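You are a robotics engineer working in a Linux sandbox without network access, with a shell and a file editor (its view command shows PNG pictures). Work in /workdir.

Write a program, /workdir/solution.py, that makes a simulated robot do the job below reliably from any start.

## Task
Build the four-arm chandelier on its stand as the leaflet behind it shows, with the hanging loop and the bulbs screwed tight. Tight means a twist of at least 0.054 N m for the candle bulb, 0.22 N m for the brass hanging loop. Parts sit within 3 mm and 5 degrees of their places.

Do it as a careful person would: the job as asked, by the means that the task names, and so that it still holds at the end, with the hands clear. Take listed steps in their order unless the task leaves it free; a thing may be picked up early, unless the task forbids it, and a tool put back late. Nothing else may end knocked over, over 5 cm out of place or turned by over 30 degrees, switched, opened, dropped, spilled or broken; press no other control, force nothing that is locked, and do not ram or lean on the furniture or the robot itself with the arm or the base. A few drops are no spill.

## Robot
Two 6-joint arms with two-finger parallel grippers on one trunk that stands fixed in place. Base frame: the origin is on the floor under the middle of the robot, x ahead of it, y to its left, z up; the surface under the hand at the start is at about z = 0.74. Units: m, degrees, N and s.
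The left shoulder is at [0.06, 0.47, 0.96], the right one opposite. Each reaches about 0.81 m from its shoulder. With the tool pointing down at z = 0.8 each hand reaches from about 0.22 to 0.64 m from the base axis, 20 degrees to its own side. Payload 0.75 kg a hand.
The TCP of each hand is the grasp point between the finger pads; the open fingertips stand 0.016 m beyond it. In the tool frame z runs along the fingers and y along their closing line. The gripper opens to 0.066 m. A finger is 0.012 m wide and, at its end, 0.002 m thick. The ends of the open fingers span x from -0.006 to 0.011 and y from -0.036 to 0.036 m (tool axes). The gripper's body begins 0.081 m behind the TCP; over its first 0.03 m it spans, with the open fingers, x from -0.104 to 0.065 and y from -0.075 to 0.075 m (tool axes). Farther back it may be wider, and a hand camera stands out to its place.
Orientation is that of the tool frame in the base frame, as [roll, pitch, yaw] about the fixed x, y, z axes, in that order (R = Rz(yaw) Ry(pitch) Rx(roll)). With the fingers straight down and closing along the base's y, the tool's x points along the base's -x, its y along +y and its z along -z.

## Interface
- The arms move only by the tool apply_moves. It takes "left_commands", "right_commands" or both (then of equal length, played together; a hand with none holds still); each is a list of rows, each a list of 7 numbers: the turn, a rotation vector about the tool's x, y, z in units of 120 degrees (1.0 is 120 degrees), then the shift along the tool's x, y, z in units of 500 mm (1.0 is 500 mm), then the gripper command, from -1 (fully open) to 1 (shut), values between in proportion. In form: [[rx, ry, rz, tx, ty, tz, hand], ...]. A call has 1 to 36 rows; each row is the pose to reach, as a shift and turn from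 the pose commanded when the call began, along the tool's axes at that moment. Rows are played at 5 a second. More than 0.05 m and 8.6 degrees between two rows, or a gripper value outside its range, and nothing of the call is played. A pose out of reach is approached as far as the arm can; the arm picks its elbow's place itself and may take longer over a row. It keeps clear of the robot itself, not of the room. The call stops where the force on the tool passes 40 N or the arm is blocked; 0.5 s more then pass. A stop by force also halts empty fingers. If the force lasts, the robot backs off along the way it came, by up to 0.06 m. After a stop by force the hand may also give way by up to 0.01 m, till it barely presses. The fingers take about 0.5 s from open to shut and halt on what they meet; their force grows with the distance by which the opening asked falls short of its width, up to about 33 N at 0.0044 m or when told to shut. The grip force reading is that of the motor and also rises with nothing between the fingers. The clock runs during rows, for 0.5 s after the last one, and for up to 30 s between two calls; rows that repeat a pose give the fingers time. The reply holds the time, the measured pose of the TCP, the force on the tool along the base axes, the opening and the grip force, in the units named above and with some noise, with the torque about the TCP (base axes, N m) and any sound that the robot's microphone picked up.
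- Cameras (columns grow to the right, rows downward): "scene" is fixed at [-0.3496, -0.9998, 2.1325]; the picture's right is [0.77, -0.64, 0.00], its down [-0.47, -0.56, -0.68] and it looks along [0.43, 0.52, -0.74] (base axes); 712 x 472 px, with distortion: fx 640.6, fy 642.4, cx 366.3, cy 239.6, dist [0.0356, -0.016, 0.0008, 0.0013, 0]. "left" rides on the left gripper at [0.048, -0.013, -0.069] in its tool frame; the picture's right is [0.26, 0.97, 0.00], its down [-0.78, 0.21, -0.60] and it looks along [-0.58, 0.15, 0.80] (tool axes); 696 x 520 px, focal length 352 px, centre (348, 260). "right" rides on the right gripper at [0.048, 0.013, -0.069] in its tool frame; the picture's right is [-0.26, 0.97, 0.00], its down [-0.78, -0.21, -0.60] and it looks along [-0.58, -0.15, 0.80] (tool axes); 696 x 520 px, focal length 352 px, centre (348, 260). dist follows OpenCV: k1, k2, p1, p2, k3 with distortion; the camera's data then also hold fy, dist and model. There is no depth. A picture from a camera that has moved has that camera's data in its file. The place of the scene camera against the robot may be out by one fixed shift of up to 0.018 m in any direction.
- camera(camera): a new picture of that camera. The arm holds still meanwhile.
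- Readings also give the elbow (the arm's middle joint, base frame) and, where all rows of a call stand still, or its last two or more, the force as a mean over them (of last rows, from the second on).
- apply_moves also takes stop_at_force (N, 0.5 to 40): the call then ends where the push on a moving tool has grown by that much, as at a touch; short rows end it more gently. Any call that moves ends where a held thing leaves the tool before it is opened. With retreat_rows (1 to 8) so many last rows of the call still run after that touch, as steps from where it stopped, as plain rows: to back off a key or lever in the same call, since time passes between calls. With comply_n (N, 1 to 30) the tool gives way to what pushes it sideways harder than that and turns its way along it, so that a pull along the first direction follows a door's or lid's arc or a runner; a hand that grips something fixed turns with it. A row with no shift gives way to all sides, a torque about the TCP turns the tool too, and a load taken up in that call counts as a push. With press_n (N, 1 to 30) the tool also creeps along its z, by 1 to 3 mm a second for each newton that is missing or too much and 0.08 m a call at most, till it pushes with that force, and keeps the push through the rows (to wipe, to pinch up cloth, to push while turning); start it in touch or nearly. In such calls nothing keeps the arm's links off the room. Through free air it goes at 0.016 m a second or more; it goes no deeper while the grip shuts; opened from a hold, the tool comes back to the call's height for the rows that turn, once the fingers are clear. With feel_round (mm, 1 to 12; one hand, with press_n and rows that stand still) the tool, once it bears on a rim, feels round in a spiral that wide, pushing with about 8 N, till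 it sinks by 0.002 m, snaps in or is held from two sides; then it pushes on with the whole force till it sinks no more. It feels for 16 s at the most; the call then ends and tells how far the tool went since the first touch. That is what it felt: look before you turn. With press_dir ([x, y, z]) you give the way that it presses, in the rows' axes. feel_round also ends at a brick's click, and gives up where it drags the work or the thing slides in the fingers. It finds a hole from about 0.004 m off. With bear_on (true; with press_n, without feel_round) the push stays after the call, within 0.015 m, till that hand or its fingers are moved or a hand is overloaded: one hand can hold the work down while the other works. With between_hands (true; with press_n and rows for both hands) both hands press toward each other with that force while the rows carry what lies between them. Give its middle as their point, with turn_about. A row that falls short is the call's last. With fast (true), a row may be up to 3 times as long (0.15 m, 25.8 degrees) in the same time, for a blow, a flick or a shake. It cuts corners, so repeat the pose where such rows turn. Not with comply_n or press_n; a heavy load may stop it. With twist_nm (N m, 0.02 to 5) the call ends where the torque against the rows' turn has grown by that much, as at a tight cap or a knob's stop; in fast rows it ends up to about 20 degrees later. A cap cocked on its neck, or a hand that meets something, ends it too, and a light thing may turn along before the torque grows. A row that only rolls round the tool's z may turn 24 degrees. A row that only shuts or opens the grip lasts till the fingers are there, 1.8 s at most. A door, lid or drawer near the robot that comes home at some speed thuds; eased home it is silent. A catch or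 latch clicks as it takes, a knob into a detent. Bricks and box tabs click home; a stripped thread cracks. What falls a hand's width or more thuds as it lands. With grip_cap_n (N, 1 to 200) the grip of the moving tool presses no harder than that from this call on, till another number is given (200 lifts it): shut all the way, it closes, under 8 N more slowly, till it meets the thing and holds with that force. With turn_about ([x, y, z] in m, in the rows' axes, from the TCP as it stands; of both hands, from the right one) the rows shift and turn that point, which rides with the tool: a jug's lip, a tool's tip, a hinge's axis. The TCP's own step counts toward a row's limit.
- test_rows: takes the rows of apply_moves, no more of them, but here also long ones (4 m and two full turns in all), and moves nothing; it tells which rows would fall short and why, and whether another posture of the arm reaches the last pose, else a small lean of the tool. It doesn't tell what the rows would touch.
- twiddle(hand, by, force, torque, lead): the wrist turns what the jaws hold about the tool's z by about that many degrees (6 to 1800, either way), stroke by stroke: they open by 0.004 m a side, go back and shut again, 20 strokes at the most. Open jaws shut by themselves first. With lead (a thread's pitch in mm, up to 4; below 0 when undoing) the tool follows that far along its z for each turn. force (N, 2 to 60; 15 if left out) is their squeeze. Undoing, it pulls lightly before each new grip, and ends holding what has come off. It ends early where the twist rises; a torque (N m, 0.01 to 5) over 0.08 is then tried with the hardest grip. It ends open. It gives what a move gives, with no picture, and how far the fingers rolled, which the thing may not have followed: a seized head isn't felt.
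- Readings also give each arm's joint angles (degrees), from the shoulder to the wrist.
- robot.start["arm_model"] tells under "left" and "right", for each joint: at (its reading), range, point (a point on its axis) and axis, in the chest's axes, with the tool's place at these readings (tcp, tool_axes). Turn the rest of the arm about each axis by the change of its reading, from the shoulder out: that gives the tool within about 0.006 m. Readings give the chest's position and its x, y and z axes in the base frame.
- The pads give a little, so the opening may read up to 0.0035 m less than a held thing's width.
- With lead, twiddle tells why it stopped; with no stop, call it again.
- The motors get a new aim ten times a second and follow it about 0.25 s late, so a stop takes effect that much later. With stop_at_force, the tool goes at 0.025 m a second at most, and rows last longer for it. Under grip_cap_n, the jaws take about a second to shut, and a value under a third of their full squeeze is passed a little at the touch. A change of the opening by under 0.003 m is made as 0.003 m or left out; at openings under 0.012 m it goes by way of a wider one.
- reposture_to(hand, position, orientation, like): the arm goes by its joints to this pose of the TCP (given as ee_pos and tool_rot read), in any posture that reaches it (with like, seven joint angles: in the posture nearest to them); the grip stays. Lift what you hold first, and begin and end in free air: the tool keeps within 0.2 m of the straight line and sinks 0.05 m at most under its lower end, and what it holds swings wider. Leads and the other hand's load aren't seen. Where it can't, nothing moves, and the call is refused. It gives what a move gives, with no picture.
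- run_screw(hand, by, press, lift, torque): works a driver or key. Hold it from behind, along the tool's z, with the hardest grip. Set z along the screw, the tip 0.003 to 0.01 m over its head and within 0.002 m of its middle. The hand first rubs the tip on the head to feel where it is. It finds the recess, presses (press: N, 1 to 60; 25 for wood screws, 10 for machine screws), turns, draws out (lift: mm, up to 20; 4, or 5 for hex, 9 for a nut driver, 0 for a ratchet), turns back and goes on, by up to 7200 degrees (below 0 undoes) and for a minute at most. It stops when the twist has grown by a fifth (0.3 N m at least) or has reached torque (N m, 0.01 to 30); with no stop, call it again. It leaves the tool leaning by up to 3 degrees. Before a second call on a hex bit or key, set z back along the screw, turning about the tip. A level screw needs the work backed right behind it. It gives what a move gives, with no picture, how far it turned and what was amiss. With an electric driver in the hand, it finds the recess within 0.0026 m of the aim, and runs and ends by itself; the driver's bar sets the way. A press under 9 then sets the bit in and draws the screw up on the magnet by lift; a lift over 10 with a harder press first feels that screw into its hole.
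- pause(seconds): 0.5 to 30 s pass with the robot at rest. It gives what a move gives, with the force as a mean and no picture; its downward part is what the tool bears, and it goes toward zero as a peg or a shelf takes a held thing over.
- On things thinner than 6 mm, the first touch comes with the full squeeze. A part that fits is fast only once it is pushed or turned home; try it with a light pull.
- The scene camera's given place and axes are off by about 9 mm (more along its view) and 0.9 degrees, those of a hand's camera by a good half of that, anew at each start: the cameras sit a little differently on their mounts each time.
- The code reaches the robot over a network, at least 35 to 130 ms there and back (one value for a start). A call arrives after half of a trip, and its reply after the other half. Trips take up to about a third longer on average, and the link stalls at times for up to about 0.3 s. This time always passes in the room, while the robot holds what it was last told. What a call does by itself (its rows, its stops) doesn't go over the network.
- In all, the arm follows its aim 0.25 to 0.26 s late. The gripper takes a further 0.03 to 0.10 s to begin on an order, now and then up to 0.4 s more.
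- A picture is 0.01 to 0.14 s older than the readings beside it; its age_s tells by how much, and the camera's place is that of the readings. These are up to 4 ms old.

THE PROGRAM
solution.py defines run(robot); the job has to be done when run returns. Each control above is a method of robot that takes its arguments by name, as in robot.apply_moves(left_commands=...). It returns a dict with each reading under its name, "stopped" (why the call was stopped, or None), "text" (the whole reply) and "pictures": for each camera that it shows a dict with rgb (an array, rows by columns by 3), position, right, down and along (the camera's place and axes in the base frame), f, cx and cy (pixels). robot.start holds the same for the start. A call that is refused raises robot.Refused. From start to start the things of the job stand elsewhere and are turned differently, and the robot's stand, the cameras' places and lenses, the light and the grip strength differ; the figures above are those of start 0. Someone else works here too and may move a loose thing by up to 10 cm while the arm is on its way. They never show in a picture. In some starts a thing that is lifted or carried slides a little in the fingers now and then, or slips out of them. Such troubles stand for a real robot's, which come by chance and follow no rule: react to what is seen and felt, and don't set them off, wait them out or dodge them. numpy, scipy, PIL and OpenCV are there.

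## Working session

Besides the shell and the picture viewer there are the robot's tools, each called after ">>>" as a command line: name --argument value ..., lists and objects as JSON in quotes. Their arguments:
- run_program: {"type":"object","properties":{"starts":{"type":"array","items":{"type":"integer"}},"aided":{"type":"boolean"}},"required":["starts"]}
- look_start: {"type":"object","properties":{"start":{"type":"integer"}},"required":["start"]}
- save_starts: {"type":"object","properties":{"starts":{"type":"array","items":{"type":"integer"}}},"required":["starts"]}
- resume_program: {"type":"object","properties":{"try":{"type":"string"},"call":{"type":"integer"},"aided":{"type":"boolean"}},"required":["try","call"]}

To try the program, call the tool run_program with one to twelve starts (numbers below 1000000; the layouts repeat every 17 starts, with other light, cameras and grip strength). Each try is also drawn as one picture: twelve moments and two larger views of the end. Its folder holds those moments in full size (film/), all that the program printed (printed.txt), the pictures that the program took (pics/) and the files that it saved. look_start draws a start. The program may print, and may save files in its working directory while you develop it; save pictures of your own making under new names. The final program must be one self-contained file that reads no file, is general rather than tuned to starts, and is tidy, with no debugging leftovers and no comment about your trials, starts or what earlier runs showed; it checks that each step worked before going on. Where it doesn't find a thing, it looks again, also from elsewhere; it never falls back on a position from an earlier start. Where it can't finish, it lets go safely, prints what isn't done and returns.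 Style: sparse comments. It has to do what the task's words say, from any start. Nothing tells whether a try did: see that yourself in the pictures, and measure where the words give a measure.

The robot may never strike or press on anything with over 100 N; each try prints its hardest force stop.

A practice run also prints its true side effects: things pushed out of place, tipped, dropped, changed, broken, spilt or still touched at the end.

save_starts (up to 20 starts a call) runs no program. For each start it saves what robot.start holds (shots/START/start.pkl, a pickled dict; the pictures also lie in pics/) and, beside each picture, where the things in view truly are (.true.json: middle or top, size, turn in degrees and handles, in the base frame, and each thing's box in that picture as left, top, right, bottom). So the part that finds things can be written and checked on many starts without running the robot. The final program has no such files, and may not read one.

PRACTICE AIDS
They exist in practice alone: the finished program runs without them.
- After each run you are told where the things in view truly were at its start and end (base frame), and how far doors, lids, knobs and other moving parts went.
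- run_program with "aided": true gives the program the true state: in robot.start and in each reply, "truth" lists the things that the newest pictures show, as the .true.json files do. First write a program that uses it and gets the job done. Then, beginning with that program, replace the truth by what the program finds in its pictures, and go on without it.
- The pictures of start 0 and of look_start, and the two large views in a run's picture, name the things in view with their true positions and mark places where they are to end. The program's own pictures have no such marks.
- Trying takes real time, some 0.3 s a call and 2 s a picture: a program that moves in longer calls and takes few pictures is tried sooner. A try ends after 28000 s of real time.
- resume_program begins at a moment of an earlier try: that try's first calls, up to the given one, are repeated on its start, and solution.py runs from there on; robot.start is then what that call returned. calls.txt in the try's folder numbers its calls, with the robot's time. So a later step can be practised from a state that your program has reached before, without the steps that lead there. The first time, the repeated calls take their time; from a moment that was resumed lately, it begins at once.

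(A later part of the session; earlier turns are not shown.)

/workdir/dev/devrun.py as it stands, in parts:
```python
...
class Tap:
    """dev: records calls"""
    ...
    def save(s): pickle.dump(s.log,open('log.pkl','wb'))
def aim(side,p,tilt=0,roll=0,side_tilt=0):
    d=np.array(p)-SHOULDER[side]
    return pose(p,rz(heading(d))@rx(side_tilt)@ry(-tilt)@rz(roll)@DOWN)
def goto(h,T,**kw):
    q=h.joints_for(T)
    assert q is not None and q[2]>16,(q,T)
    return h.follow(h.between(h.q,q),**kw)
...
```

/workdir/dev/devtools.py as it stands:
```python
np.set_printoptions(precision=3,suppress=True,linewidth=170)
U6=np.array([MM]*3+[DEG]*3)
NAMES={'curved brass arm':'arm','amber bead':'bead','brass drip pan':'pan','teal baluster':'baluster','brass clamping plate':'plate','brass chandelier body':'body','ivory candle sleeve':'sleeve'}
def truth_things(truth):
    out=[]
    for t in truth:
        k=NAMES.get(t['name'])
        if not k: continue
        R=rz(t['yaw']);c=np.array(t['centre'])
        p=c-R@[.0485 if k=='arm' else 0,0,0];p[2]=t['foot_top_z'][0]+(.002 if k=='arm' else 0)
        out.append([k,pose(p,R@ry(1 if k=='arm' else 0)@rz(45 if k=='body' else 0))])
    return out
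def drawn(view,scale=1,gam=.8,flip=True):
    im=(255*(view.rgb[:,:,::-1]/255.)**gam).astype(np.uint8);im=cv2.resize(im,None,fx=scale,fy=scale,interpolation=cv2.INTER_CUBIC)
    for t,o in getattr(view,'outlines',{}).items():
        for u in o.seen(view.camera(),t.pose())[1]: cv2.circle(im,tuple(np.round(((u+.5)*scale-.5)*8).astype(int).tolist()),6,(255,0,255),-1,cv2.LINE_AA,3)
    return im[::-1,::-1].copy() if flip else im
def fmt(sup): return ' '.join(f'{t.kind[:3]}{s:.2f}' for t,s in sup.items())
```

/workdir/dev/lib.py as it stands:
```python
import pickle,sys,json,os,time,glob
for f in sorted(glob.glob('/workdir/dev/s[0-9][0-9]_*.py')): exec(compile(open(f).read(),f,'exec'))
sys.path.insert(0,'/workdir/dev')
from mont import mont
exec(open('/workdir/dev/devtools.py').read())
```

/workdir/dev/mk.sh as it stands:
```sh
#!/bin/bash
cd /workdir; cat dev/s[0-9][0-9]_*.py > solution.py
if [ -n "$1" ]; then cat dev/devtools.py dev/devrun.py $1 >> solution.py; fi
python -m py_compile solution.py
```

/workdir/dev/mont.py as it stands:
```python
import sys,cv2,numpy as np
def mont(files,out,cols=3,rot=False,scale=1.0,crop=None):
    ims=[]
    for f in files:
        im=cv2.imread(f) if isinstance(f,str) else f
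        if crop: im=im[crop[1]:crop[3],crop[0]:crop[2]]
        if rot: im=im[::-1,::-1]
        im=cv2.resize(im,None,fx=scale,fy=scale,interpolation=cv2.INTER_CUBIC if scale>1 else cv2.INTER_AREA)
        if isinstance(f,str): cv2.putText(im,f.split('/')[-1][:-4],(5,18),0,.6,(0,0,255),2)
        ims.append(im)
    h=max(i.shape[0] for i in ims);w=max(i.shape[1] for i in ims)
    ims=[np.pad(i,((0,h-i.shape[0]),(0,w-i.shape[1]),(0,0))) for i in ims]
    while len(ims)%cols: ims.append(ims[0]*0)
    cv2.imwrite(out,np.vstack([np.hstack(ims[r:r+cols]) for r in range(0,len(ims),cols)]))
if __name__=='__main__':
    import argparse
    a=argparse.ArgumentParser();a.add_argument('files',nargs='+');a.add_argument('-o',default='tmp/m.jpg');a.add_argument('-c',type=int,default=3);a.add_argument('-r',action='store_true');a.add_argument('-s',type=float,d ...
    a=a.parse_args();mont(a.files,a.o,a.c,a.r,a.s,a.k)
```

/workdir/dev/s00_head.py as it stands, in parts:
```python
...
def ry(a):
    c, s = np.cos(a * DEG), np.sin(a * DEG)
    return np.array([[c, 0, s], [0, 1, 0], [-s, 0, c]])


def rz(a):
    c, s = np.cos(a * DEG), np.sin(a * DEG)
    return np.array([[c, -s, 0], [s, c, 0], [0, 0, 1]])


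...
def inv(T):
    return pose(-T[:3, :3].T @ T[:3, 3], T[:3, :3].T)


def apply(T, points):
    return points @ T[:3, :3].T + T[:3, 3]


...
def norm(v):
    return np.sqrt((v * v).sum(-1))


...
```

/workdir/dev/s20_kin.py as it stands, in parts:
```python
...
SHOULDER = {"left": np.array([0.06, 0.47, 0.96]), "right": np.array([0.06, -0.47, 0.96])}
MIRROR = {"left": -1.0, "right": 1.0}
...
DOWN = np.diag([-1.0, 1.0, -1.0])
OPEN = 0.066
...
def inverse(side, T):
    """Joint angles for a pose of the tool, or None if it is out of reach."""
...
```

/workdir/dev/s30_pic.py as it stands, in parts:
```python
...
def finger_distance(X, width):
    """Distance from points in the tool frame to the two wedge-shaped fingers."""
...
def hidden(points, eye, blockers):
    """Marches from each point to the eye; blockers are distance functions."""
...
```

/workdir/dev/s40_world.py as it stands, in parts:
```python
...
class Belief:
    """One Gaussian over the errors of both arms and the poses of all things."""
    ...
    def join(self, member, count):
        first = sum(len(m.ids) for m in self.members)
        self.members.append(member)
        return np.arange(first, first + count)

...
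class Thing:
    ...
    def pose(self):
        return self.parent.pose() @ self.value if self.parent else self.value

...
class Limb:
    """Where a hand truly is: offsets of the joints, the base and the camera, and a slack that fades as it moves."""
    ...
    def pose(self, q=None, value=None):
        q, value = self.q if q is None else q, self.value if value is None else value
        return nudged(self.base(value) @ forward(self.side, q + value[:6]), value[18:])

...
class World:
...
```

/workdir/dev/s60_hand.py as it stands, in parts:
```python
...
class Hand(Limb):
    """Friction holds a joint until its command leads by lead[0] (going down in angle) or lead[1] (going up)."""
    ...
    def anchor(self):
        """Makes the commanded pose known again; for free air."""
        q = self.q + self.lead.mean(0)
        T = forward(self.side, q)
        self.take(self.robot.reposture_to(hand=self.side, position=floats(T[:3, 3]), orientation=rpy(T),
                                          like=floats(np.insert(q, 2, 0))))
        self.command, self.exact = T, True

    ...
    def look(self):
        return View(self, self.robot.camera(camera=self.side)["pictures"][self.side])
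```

View /workdir/tmp/m.jpg

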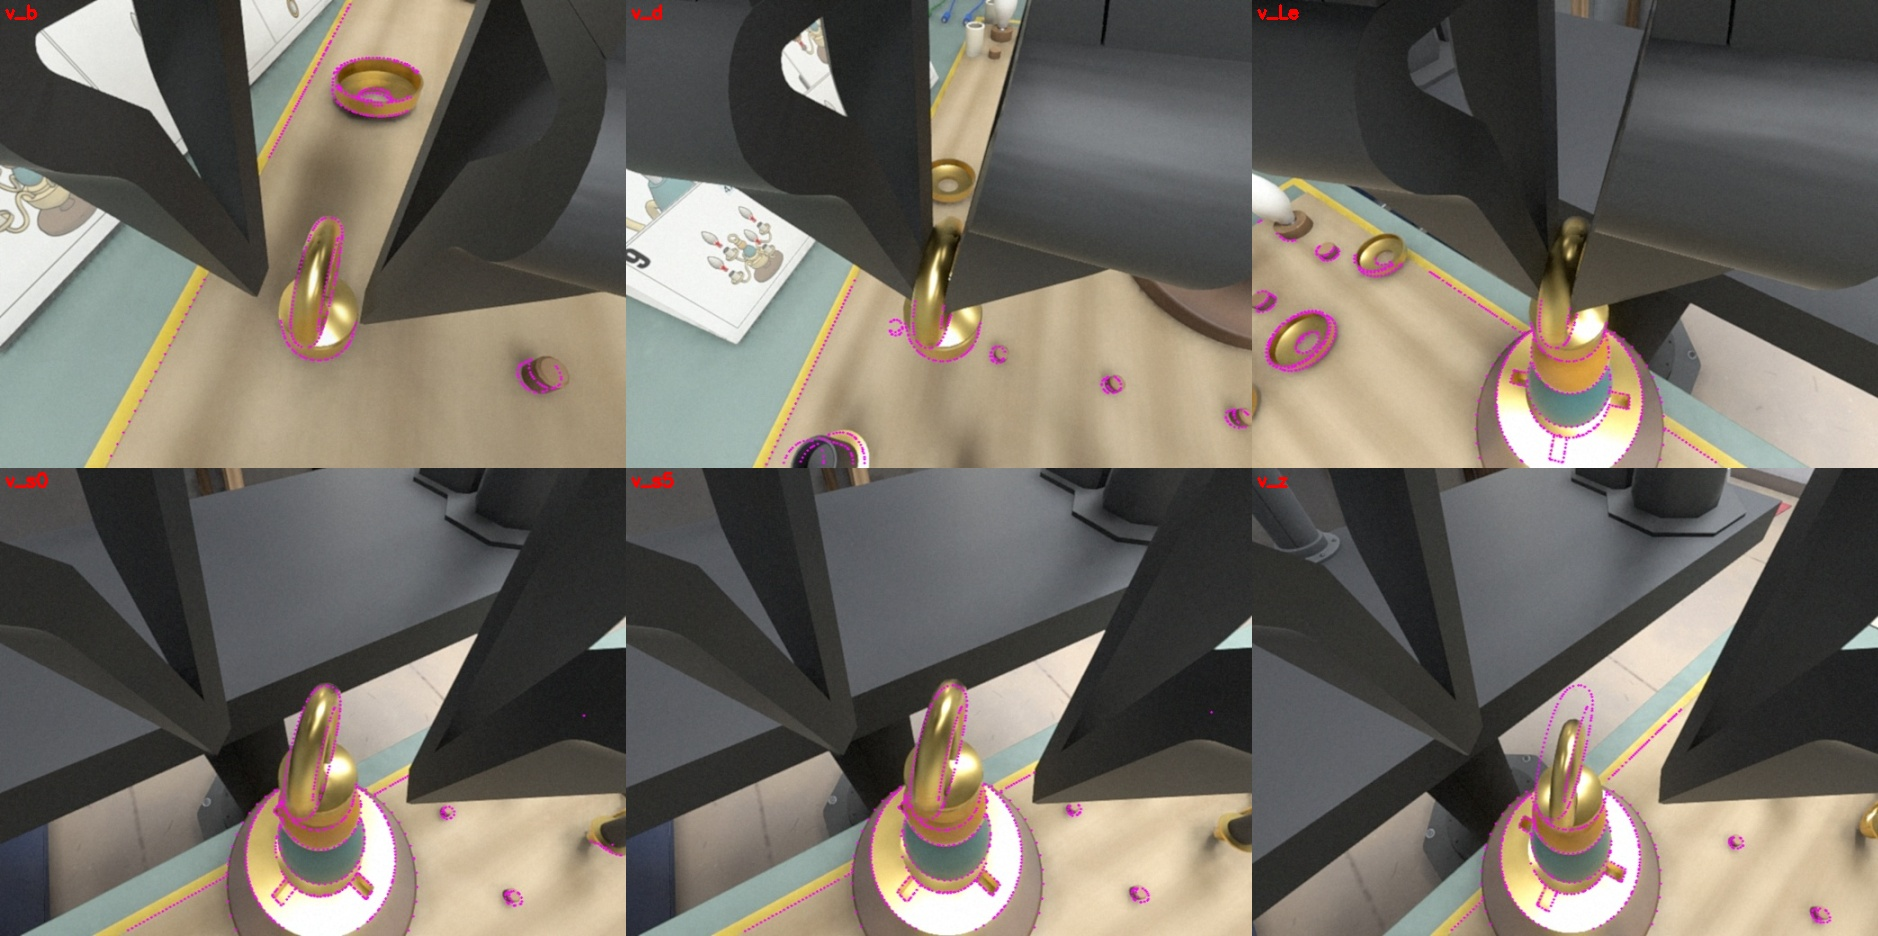

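```bash
cd /workdir; for r in 006_start1 006_start2 006_start3 015_start0 017_start0 019_start0 020_start0; do echo $r $(wc -l < runs/$r/calls.txt) $(tail -1 runs/$r/calls.txt) $(stat -c '%w | %y' runs/$r/solution.py | cut -c12-19,50-58) $(stat -c '%y' runs/$r/film.png runs/$r/printed.txt| cut -c12-19); done; ls -la --time-style=full-iso runs/017_start0/v_* | sort -k7 | awk '{print $7,$9}' | sed -n '1p;10p;20p;$p'; nproc; du -sh runs; df -h /workdir | tail -1
```

```text
006_start1 97 97 95.0 s test_rows 23:48:0323:48:03. 00:00:00 23:49:42
006_start2 97 97 102.3 s test_rows 23:48:0323:48:03. 00:00:00 23:49:44
006_start3 97 97 103.7 s test_rows 23:48:0323:48:03. 00:00:00 23:49:46
015_start0 85 85 130.8 s camera 01:11:5301:11:53. 00:00:00 01:16:13
017_start0 294 294 659.3 s camera 01:20:3301:20:33. 00:00:00 01:43:09
019_start0 140 140 239.3 s camera 02:04:0202:04:02. 00:00:00 02:09:11
020_start0 319 319 505.4 s camera 02:10:2902:10:29. 00:00:00 02:27:47
01:22:36.703931312 runs/017_start0/v_Aa.jpg
01:24:24.034561161 runs/017_start0/v_Pa.jpg
01:26:56.971850930 runs/017_start0/v_Bd.jpg
01:43:09.979442959 runs/017_start0/v_U2.jpg
2
468M	runs
/dev/vda        252G  3.0G   79G   4% /
```

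```bash
cd /workdir; cat dev/ba.py | head -120; cat dev/shapes_dev.py | head -60; python - <<'E'
import pickle
s=pickle.load(open('shots/0/start.pkl','rb'))
for j in s['arm_model']['right']['joints'] if 'joints' in s['arm_model']['right'] else [s['arm_model']['right']]: print(j)
E
```

```text
import pickle,sys,json,os,time
for f in ['s00_head','s10_solids','s20_kin','s30_pic','shapes_dev']: exec(open(f'/workdir/dev/{f}.py').read())
np.set_printoptions(precision=3,suppress=True,linewidth=170)
def outline(pic,cam,shape,T,others,tool,width,cell=4):
    eye=cam[:3,3]
    P,M=shape.contour(apply(inv(T),eye));i,j,w=shape.dev
    X=apply(T,P);M=M@T[:3,:3].T
    u,z=pic.project(cam,X)
    k=np.flatnonzero(pic.holds(u)&(z>.02))
    if len(k)<5: return None
    m=M[k]@cam[:3,:3];n=unit(m[:,:2])
    s=spaced(u[k],n,cell);k=k[s];m=m[s];n=n[s]
    tb=inv(tool)
    bl=[lambda Y:finger_distance(apply(tb,Y),width)-2*MM]
    for sh,TT in others:
        c=apply(TT,sh.middle);d=X[k]-eye;t=np.clip(((c-eye)@d.T)/(d*d).sum(1),0,1)
        if (norm(eye+d*t[:,None]-c)<sh.reach).any(): bl.append(placed(sh,TT))
    v=~hidden(X[k],eye,bl);k=k[v];m=m[v];n=n[v]
    if len(k)<5: return None
    g=M[k]*(pic.f/z[k]/norm(m[:,:2]))[:,None]
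    return dict(X=X[k],u=u[k],n=n,g=g,i=i[k],j=j[k],w=w[k])
def peaks(pic,o,sig,bias=0):
    rad=int(max(3,np.ceil(2.5*sig)))
    S=pic.edge_profiles(o['u'],o['n'],rad);t=np.arange(-2*rad,2*rad+1)/2
    pk=(S[:,1:-1]>=S[:,2:])&(S[:,1:-1]>S[:,:-2])
    sc=pk*np.minimum(S[:,1:-1],3)*np.exp(-.5*((t[1:-1]-bias)/sig)**2)
    k=sc.argmax(1);a=np.arange(len(k));l,c,r=S[a,k],S[a,k+1],S[a,k+2]
    off=t[k+1]+.25*(r-l)/np.maximum(2*c-l-r,1e-6)*(sc.max(1)>0)
    w=np.clip((c-.25)/1.0,0,1)*(sc.max(1)>0)
    return off,w
def draw(pic,outs,scale=1,gam=.8):
    im=(255*(pic.rgb[:,:,::-1]/255.)**gam).astype(np.uint8);im=cv2.resize(im,None,fx=scale,fy=scale,interpolation=cv2.INTER_CUBIC)
    for o in outs:
        if o is None: continue
        for u in o['u']: cv2.circle(im,tuple(np.round(((u+.5)*scale-.5)*8).astype(int).tolist()),6,(255,0,255),-1,cv2.LINE_AA,3)
    return im[::-1,::-1].copy()
NAMES={'curved brass arm':'arm','amber bead':'bead','brass drip pan':'pan','teal baluster':'baluster','brass clamping plate':'plate','brass chandelier body':'body','ivory candle sleeve':'sleeve'}
def truth_things(truth):
    out=[]
    for t in truth:
        k=NAMES[t['name']];R=rz(t['yaw']);c=np.array(t['centre'])
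        p=c-R@[.0485 if k=='arm' else 0,0,0];p[2]=t['foot_top_z'][0]+(.002 if k=='arm' else 0)
        out.append([k,pose(p,R@ry(1 if k=='arm' else 0))])
    return out
def ba_step(views,things,P,sig,free_shape=(),free_things=True,camprior=(.01,.03),base=None):
    shapes={k:make(k,P) for k in set(t[0] for t in things)}
    names=[n for n in P if any(n.split('_')[0] in PREFIX[k] for k in free_shape) and n not in FIXED]
    dV={}
    for k in free_shape:
        for n in names:
            if n.split('_')[0] in PREFIX[k]:
                for e in (.01,-.01):
                    s2=make(k,{**P,n:P[n]+e})
                    if len(s2.points)==len(shapes[k].points): dV[k,n]=(s2.points-shapes[k].points)/e;break
    nv,nt=len(views),len(things);N=6*nv+6*nt+len(names);H=np.zeros((N,N));b=np.zeros(N);res=[]
    for a,v in enumerate(views):
        v['outs']=[];rr=[]
        for c,th in enumerate(things):
            k,T=th[:2]
            if 'only' in v and c not in v['only']: continue
            if len(th)>3 and th[3]!=v.get('set'): continue
            o=outline(v['pic'],v['cam'],shapes[k],T,[(shapes[t[0]],t[1]) for t in things if t[0]!='tape' and (len(t)<4 or t[3]==v.get('set'))],v['cam']@v['tool_in_cam'],v['width'])
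            if o is None: continue
            o['k']=k;v['outs'].append(o)
            off,w=peaks(v['pic'],o,sig);w=w/(1+(off/sig*1.5)**2)**2/(.25+sig**2/4)*.3
            o['off']=off;o['wt']=w
            g=o['g'];J=[-g,-np.cross(o['X']-v['cam'][:3,3],g),g,np.cross(o['X']-T[:3,3],g)];ids=list(range(6*a,6*a+6))+list(range(6*nv+6*c,6*nv+6*c+6))
            for m,n in enumerate(names):
                if (k,n) in dV:
                    d=dV[k,n];d=(d[o['i']]*(1-o['w'][:,None])+d[o['j']]*o['w'][:,None])@T[:3,:3].T
                    J.append((d*g).sum(1)[:,None]);ids.append(6*nv+6*nt+m)
            J=np.hstack(J);H[np.ix_(ids,ids)]+=J.T@(J*w[:,None]);b[ids]+=J.T@(w*off);rr.append(np.abs(off))
        v['res']=np.median(np.concatenate(rr)) if rr else -1
        pr=1/np.repeat(camprior,3)**2;s=slice(6*a,6*a+6);H[s,s]+=np.diag(pr);b[s]+=pr*twist_between(v['cam'],v['cam0'])
    for c,th in enumerate(things):
        T0,sd=th[2];pr=1/np.array(sd)**2*(1 if free_things else 1e6);s=slice(6*nv+6*c,6*nv+6*c+6);H[s,s]+=np.diag(pr);b[s]+=pr*twist_between(th[1],T0)*free_things
    for m,n in enumerate(names): H[6*nv+6*nt+m,6*nv+6*nt+m]+=1/.7**2
    x=np.linalg.solve(H,b)
    for a,v in enumerate(views): v['cam']=nudged(v['cam'],x[6*a:6*a+6]);v['H']=H[6*a:6*a+6,6*a:6*a+6]
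    for c,th in enumerate(things): th[1]=nudged(th[1],x[6*nv+6*c:6*nv+6*c+6])
    for m,n in enumerate(names): P[n]=float(P[n]+x[6*nv+6*nt+m])
    print('sig',sig,'med',np.median([v['res'] for v in views]).round(2),'step',np.abs(x[:6*nv]).mean().round(5),flush=True)
FIXED={'rod_top','st_r','pl_h','ba_h','be_h','pa_h','sv_h'}
def cam_of(p): return pose(p['position'],Rotation.from_matrix(np.array([p['right'],p['down'],p['along']]).T).as_matrix())
def view_of(side,read,p):
    c=cam_of(p);tool=pose(read[side+'_ee_pos'],Rotation.from_euler('xyz',read[side+'_tool_rot'],degrees=True).as_matrix())
    return dict(pic=Picture(p),cam=c,cam0=c,camread=c,tool=tool,tool_in_cam=inv(c)@tool,width=read[side+'_width'],side=side,q=np.delete(read[side+'_joint angles'],2),read=read)
def cem_cam(v,sd=(.006,.05),n=1500,rng=np.random.default_rng(0)):
    X=np.vstack([o['X'] for o in v['outs']]);nn=np.vstack([o['n'] for o in v['outs']]);k=rng.permutation(len(X))[:400];X=X[k];nn=nn[k]
    pic=v['pic'];pic.gap_maps=getattr(pic,'gap_maps',None);cam=v['cam'];mu=np.zeros(6);L=np.diag(np.repeat(sd,3))
    for sig in [10,8,6,5,4,3,2.5,2]:
        x=mu+rng.normal(size=(n,6))@L.T
        R=Rotation.from_rotvec(x[:,3:]).as_matrix()@cam[:3,:3];Y=(X[None]-(cam[:3,3]+x[:,:3])[:,None])@R
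        u=Y[...,:2]/Y[...,2:]*pic.f+pic.centre
        s=np.exp(-.5*(pic.gaps(u,nn)/sig)**2).mean(1)
        top=x[np.argsort(-s)[:20]];mu=top[:5].mean(0);L=np.linalg.cholesky(np.cov(top.T)*.8+L@L.T*.15)
    v['cam']=nudged(cam,mu);return s.max()
def rectify(v,T,xr,zr,axis=True,s=6,gam=.7,shape=None):
    if axis:
        d=v['cam'][:3,3]-T[:3,3];T=pose(T[:3,3],rz(heading(d)+90))
    xs,zs=np.meshgrid(np.arange(xr[0],xr[1],1/s),np.arange(zr[1],zr[0],-1/s))
    u,_=v['pic'].project(v['cam'],apply(T,np.dstack([xs,0*xs,zs])*MM))
    im=cv2.remap(v['pic'].rgb[:,:,::-1].copy(),u[...,0].astype(np.float32),u[...,1].astype(np.float32),cv2.INTER_CUBIC)
    im=(255*(im/255.)**gam).astype(np.uint8);ov=im.copy()
    for x in range(int(np.ceil(xr[0]/10))*10,xr[1],10):
        cv2.line(ov,(int((x-xr[0])*s),0),(int((x-xr[0])*s),2000),(255,0,0),1);cv2.putText(im,str(x),(int((x-xr[0])*s),12),0,.4,(0,0,255),1)
    for z in range(int(np.ceil(zr[0]/10))*10,zr[1],10):
        cv2.line(ov,(0,int((zr[1]-z)*s)),(2000,int((zr[1]-z)*s)),(255,0,0),1);cv2.putText(im,str(z),(0,int((zr[1]-z)*s)),0,.4,(0,0,255),1)
    m=(ov==(255,0,0)).all(2);im[m]=im[m]*.6+np.array([255,0,0])*.4
    return im
def save(name,views,things,P):
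    for v in views: v['pic'].gap_maps=None
    pickle.dump((views,things,P),open(name,'wb'))
P0=dict(
 st_r=76,st_h=18,st_e=3,hub_r=45,hub_z0=55,hub_z=78,rod_r=5,rod_top=193,sl_a=17,sl_b=35,sl_w=4,
 te_l=9,te_w=4,te_h=20,tu_r=4,so_x=92,so_r=9,so_i=7.3,so_top=84,fl_r=14,fl_z=39,fl_t=2,
 a1x=0.3,a1z=27,a2x=6,a2z=37,a3x=16,a3z=41,a4x=27,a4z=35,a5x=36,a5z=22,a6x=48,a6z=8,a7x=64,a7z=3,a8x=80,a8z=9,a9x=90,a9z=24,
 pl_r=26.5,pl_z=6,pl_m=10.3,pl_h=12,pl_i=5.8,
 ba_r0=12,ba_r1=21,ba_r2=24,ba_r3=21.5,ba_r4=15,ba_r5=10,ba_h=52,ba_i=5.8,
 be_r0=8,be_r1=14.5,be_r2=17,be_r3=14.5,be_r4=8,be_h=30,be_i=5.8,
 lo_r=11,lo_h=11,lo_m=8,lo_t=16,lo_R=14,lo_z=31,lo_b=3.2,
 pa_r=27.5,pa_h=15,pa_z=6,pa_w=26,pa_i=10,pa_f=2,pa_b=14,pa_y=8,
 sv_r=13.5,sv_i=10.3,sv_h=40,
 bu_b=7,bu_z=20,bu_r0=8,bu_r1=13,bu_r2=17,bu_r3=16,bu_r4=11,bu_r5=5,bu_h=90,
 tr_x=157.5,tr_y=385,ho_y=360,ho_l=15,ho_w=10.5,ho_h=16,pg_y=190,pg_r=4,pg_h=8,sp_y=-260,sp_r=8.5,sp_h=10,bh_y=-335,bh_r=16,bh_h=14,bh_i=8.5,
 tp_x0=-170,tp_x1=170,tp_y0=-448,tp_y1=448,tp_w=12)
def chain(*pts): return [[a,b] for a,b in zip(pts,pts[1:])]
def make(kind,P):
    class p: pass
    p.__dict__
    for k,v in P.items(): setattr(p,k,v)
    if kind=='body':
        e=p.st_e
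        return Shape(Lathe([(0,0),(p.st_r,0)],[(p.st_r,0),(p.st_r,p.st_h-e)],[(p.st_r,p.st_h-e),(p.st_r-.29*e,p.st_h-.29*e),(p.st_r-e,p.st_h)],
            *chain((p.st_r-e,p.st_h),(p.st_c0,p.st_h),(p.st_c1,p.st_cz)),[(p.st_c1,p.st_cz),(30,p.hub_m),(p.hub_b,p.hub_z0)],*chain((p.hub_b,p.hub_z0),(p.hub_r,p.hub_z),(p.rod_r,p.hub_z),(p.rod_r,p.rod_top-2),(p.rod_r-2,p.rod_top),(0,p.rod_top)),hidden=(3,4,8,9)),
            *[Box((p.sl_a,-p.sl_w,p.hub_z),(p.sl_b,p.sl_w,p.hub_z),45+90*k,hollow=True) for k in range(4)])
    if kind=='arm':
        z=p.fl_z
        return Shape(Box((-p.te_l,-p.te_w,0),(p.te_l,p.te_w,p.te_h)),
            Tube([(0,p.te_h-1)]+[(P[f'a{k}x'],P[f'a{k}z']) for k in range(1,10)]+[(p.so_x,z+1)],p.tu_r),
            Lathe(*chain((0,z),(p.fl_r,z),(p.fl_r,z+p.fl_t),(p.so_r,z+p.fl_t),(p.so_r,p.so_top-1.5),(p.so_r-.8,p.so_top),(p.so_i,p.so_top),(p.so_i,p.so_top-18),(0,p.so_top-18)),at=(p.so_x,0,0),hidden=(3,6)))
    if kind=='plate':
        return Shape(Lathe(*chain((p.pl_i,0),(p.pl_r,0),(p.pl_r,p.pl_z)),[(p.pl_r,p.pl_z),(16,p.pl_m),(p.pl_i,p.pl_h)],[(p.pl_i,p.pl_h),(p.pl_i,0)]))
    if kind=='baluster':
        h=p.ba_h
        return Shape(Lathe([(p.ba_i,0),(p.ba_r0,0)],[(p.ba_r0,0),(p.ba_r1,7),(p.ba_r2,18),(p.ba_r3,29),(p.ba_r4,42),(p.ba_r5,h)],*chain((p.ba_r5,h),(p.ba_i,h),(p.ba_i,0))))
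    if kind=='bead':
        h=p.be_h
        return Shape(Lathe([(p.be_i,0),(p.be_r0,0)],[(p.be_r0,0),(p.be_r1,6),(p.be_r2,15),(p.be_r3,24),(p.be_r4,h)],*chain((p.be_r4,h),(p.be_i,h),(p.be_i,0)),hidden=(0,1)))
    if kind=='loop':
        a=np.radians(np.arange(-90,271,30))
        return Shape(Lathe(*chain((0,0),(p.lo_r,0),(p.lo_r,p.lo_h)),[(p.lo_r,p.lo_h),(p.lo_m,(p.lo_h+p.lo_t)/2+.5),(0,p.lo_t)]),Tube(np.c_[p.lo_R*np.cos(a),p.lo_z+p.lo_R*np.sin(a)],p.lo_b))
    if kind=='pan':
        return Shape(Lathe(*chain((p.pa_i,0),(p.pa_b,0),(p.pa_r,p.pa_z),(p.pa_r,p.pa_h),(p.pa_w,p.pa_h),(p.pa_w,p.pa_y),(p.pa_i,p.pa_f),(p.pa_i,0)),hidden=(0,)))
    if kind=='sleeve':
        return Shape(Lathe(*chain((p.sv_i,0),(p.sv_r,0),(p.sv_r,p.sv_h),(p.sv_i,p.sv_h),(p.sv_i,0))))
    if kind=='bulb':
        return Shape(Lathe(*chain((0,0),(p.bu_b,0),(p.bu_b,p.bu_z),(p.bu_r0,p.bu_z)),[(p.bu_r0,p.bu_z),(p.bu_r1,29),(p.bu_r2,41),(p.bu_r3,54),(p.bu_r4,68),(p.bu_r5,81),(p.bu_r6,91),(0,p.bu_h)],hidden=(1,)))
    if kind=='tray':
        S=[Box((-p.tr_x,-p.tr_y,-12),(p.tr_x,p.tr_y,0),step=3)]
        for x in (-112.5,-37.5,37.5,112.5):
            S+=[Box((x-p.ho_w,p.ho_y-p.ho_l,0),(x+p.ho_w,p.ho_y+p.ho_l,p.ho_h)),
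                Lathe(*chain((0,0),(p.pg_r,0),(p.pg_r,p.pg_h),(0,p.pg_h)),at=(x,p.pg_y,0)),
                Lathe(*chain((0,0),(p.sp_r,0),(p.sp_r,p.sp_h),(0,p.sp_h)),at=(x,p.sp_y,0)),
                Lathe(*chain((p.bh_i,0),(p.bh_r,0),(p.bh_r,p.bh_h),(p.bh_i,p.bh_h),(p.bh_i,0)),at=(x,p.bh_y,0))]
        return Shape(*S)
    if kind=='tape':
        w=p.tp_w
        return Shape(Box((p.tp_x0,p.tp_y0,-12),(p.tp_x1,p.tp_y1,-12),step=3),Box((p.tp_x0+w,p.tp_y0+w,-12),(p.tp_x1-w,p.tp_y1-w,-12),step=3,hollow=True))
PREFIX=dict(body=('st','hub','rod','sl'),arm=('te','tu','so','fl')+tuple(f'a{k}{c}' for k in range(1,10) for c in 'xz'),plate=('pl',),baluster=('ba',),bead=('be',),loop=('lo',),pan=('pa',),sleeve=('sv',),bulb=('bu',),tray=('tr','ho','pg','sp','bh'),tape=('tp',))
{'at': [37.76, -4.31, 0.0, 84.0, -0.04, 100.81, 37.67], 'range': [[-175.0, 175.0], [-104.0, 70.0], [0.0, 0.0], [2.0, 178.0], [-175.0, 175.0], [-105.0, 126.0], [-175.0, 175.0]], 'point': [[0.06, -0.47, -0.0481], [0.06, -0.47, 0.0], [0.06, -0.47, 0.0], [0.0891, -0.4474, 0.3036], [0.2447, -0.3269, 0.3394], [0.3225, -0.2667, 0.3573], [0.3218, -0.2673, 0.2526]], 'axis': [[0.0, 0.0, 1.0], [-0.6124, 0.7906, 0.0], [0.0, 0.0, 0.0], [-0.6124, 0.7906, 0.0], [0.7778, 0.6025, 0.1789], [-0.6123, 0.7906, -0.0006], [-0.0066, -0.0059, -1.0]], 'slides': [False, False, False, False, False, False, False], 'tcp': [0.3212, -0.2679, 0.1576], 'tool_axes': [[-1.0, -0.0007, 0.0058], [-0.0008, 1.0, -0.0059], [-0.0058, -0.0059, -1.0]]}
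```

```bash
cd /workdir; cat > tmp/cov.py <<'E'
exec(open('dev/lib.py').read())
for s in SHOULDER:
    P=np.array([pickle.load(open(f'shots/{i}/start.pkl','rb'))[s+'_ee_pos'] for i in range(17)]);print(s,P.min(0),P.max(0))
    P=np.array([pickle.load(open(f'shots/{i}/start.pkl','rb'))[s+'_joint angles'] for i in range(17)]);print(s,P.min(0),P.max(0))
def tool(p,yaw,tilt): return pose(p,rz(yaw)@ry(-tilt)@DOWN)
S={'left':[((.30,.12,1.05),-10,0),((.42,.14,1.02),-25,15),((.46,.30,1.04),10,12),((.30,.30,1.05),0,-5),((.42,.40,1.04),-80,-5),((.36,.12,1.03),60,-10)],
   'right':[((.30,-.16,1.05),10,0),((.45,-.18,1.02),20,15),((.48,-.40,1.04),0,12),((.30,-.42,1.05),-5,-5),((.42,-.52,1.04),80,-8),((.40,-.22,1.03),-65,-10)]}
g=np.mgrid[.22:.74:.02,-.58:.42:.02].transpose(1,2,0);X=np.dstack([g,0*g[...,0]+.77]).reshape(-1,3);C=np.zeros(len(X),int)
B=Belief()
for s,L in S.items():
    h=Limb(B,s)
    for p,yaw,tilt in L:
        T=tool(p,yaw,tilt);q=inverse(s,T);print(s,q)
        cam=T@h.mount;Y=(X-cam[:3,3])@cam[:3,:3];u=Y[:,:2]/Y[:,2:]*352
        ok=(np.abs(u)<[330,240]).all(1)&(Y[:,2]>0)&(norm(Y)<.55);b=inv(T)
        ok&=~hidden(X,cam[:3,3],[lambda Z:finger_distance(apply(b,Z),OPEN)-.002]);C+=ok
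for r in C.reshape(g.shape[:2])[::-1,::-1]: print(''.join(str(min(c,9)) for c in r))
E
python tmp/cov.py
```

```text
left [ 0.278 -0.004  0.992] [0.353 0.098 1.077]
left [53.  18.5  0.  36.4 -0.1 87.8 52.9] [ 64.1  39.    0.   69.    0.1 105.5  64. ]
right [ 0.304 -0.346  1.018] [ 0.395 -0.182  1.121]
right [20.4 -6.9  0.  71.8 -0.1 83.5 20.3] [ 49.8   8.3   0.   94.5   0.1 103.4  49.6]
left [55.561 12.815 75.203 -0.    91.981 45.561]
left [44.539 16.014 77.626 -5.214 72.257 20.514]
left [26.265  8.016 84.55  -7.228 77.803 37.198]
left [ 33.442  -9.542 102.747   2.753  90.969  33.389]
left [ 13.498   2.758  90.653  -4.586  88.591 -66.309]
left [ 45.236  18.291  71.613   9.655  87.478 105.031]
right [52.253  6.298 84.076  0.    89.625 42.253]
right [38.576 15.482 78.405 -4.975 71.926 19.531]
right [10.478  5.008 88.494 -2.247 74.704 10.847]
right [ 10.67  -18.314 111.096   1.35   92.032  15.661]
right [ -3.549   1.292  92.688  -7.96   86.954 -83.061]
right [31.645 11.278 81.762  9.958 85.855 96.02 ]
33322111000111111132222222211111110011222222232222
33322221001122222222222222211111121022222222232221
33322222002233322221222223222222221232233322242221
45433333235554443332222333334334442244333333444221
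55543344555544443332344332344444444454433344344433
55544445555544444333334423444444444455444444344433
55544455555544444534334322444554444444445543344443
45555565555544454544543222344554444444555554444443
45555566555455445554543222334554444445555544444444
44555556655444445554442222334443344445555544444444
44555556664344455554443333445443333435555444444444
44455556555334455554443333355554344434444444544444
54445444554433455555323333355554333223333344554444
55543333444444355554212222244443333222344444444344
54444434443333334444111222244433333323444444444333
44444444443333333332001222245444433333444444444433
44444444443333445443000111234444444333444444444333
44444444443445555554222222235544444444444444444333
44444444444445555553222222235544444444444444443332
44444333333333444432222222224333333333333334433332
44444333333333444432222222223233333333333344333322
44444433333333344322222222222222233333222233323322
23333343333332222212222211112222222232222332222111
13333332322211111000000000000112222222222322222111
12222211111111111000000000000111111111001222221111
11111112111111111000000000000111111111101111221111
```

```bash
cd /workdir; cat > tmp/e8.py <<'E'
def tool(p,yaw,tilt): return pose(p,rz(yaw)@ry(-tilt)@DOWN)
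S={'left':[((.30,.05,1.04),-10,-5),((.42,.10,1.02),-20,10),((.36,.12,1.03),60,-10),((.46,.30,1.04),10,12),((.42,.40,1.04),-80,-5),((.30,.30,1.05),0,-5)],
   'right':[((.30,-.42,1.05),-5,-5),((.42,-.50,1.04),80,-8),((.48,-.40,1.04),0,12),((.40,-.22,1.03),-65,-10),((.45,-.16,1.02),20,12),((.30,-.13,1.05),10,-5)]}
def run(robot):
    robot=Tap(robot);W=World();H={s:Hand(robot,W.belief,s) for s in SHOULDER}
    for s in ('right','left'):H[s].anchor()
    goto(H['right'],aim('right',[.25,-.42,1.06]))
    for s,h in H.items():
        for a in S[s]: goto(h,tool(*a));h.look()
        goto(h,aim(s,[.25,-.42*MIRROR[s],1.06]))
    robot.save()
E
dev/mk.sh tmp/e8.py
```

```text
(no output)
```

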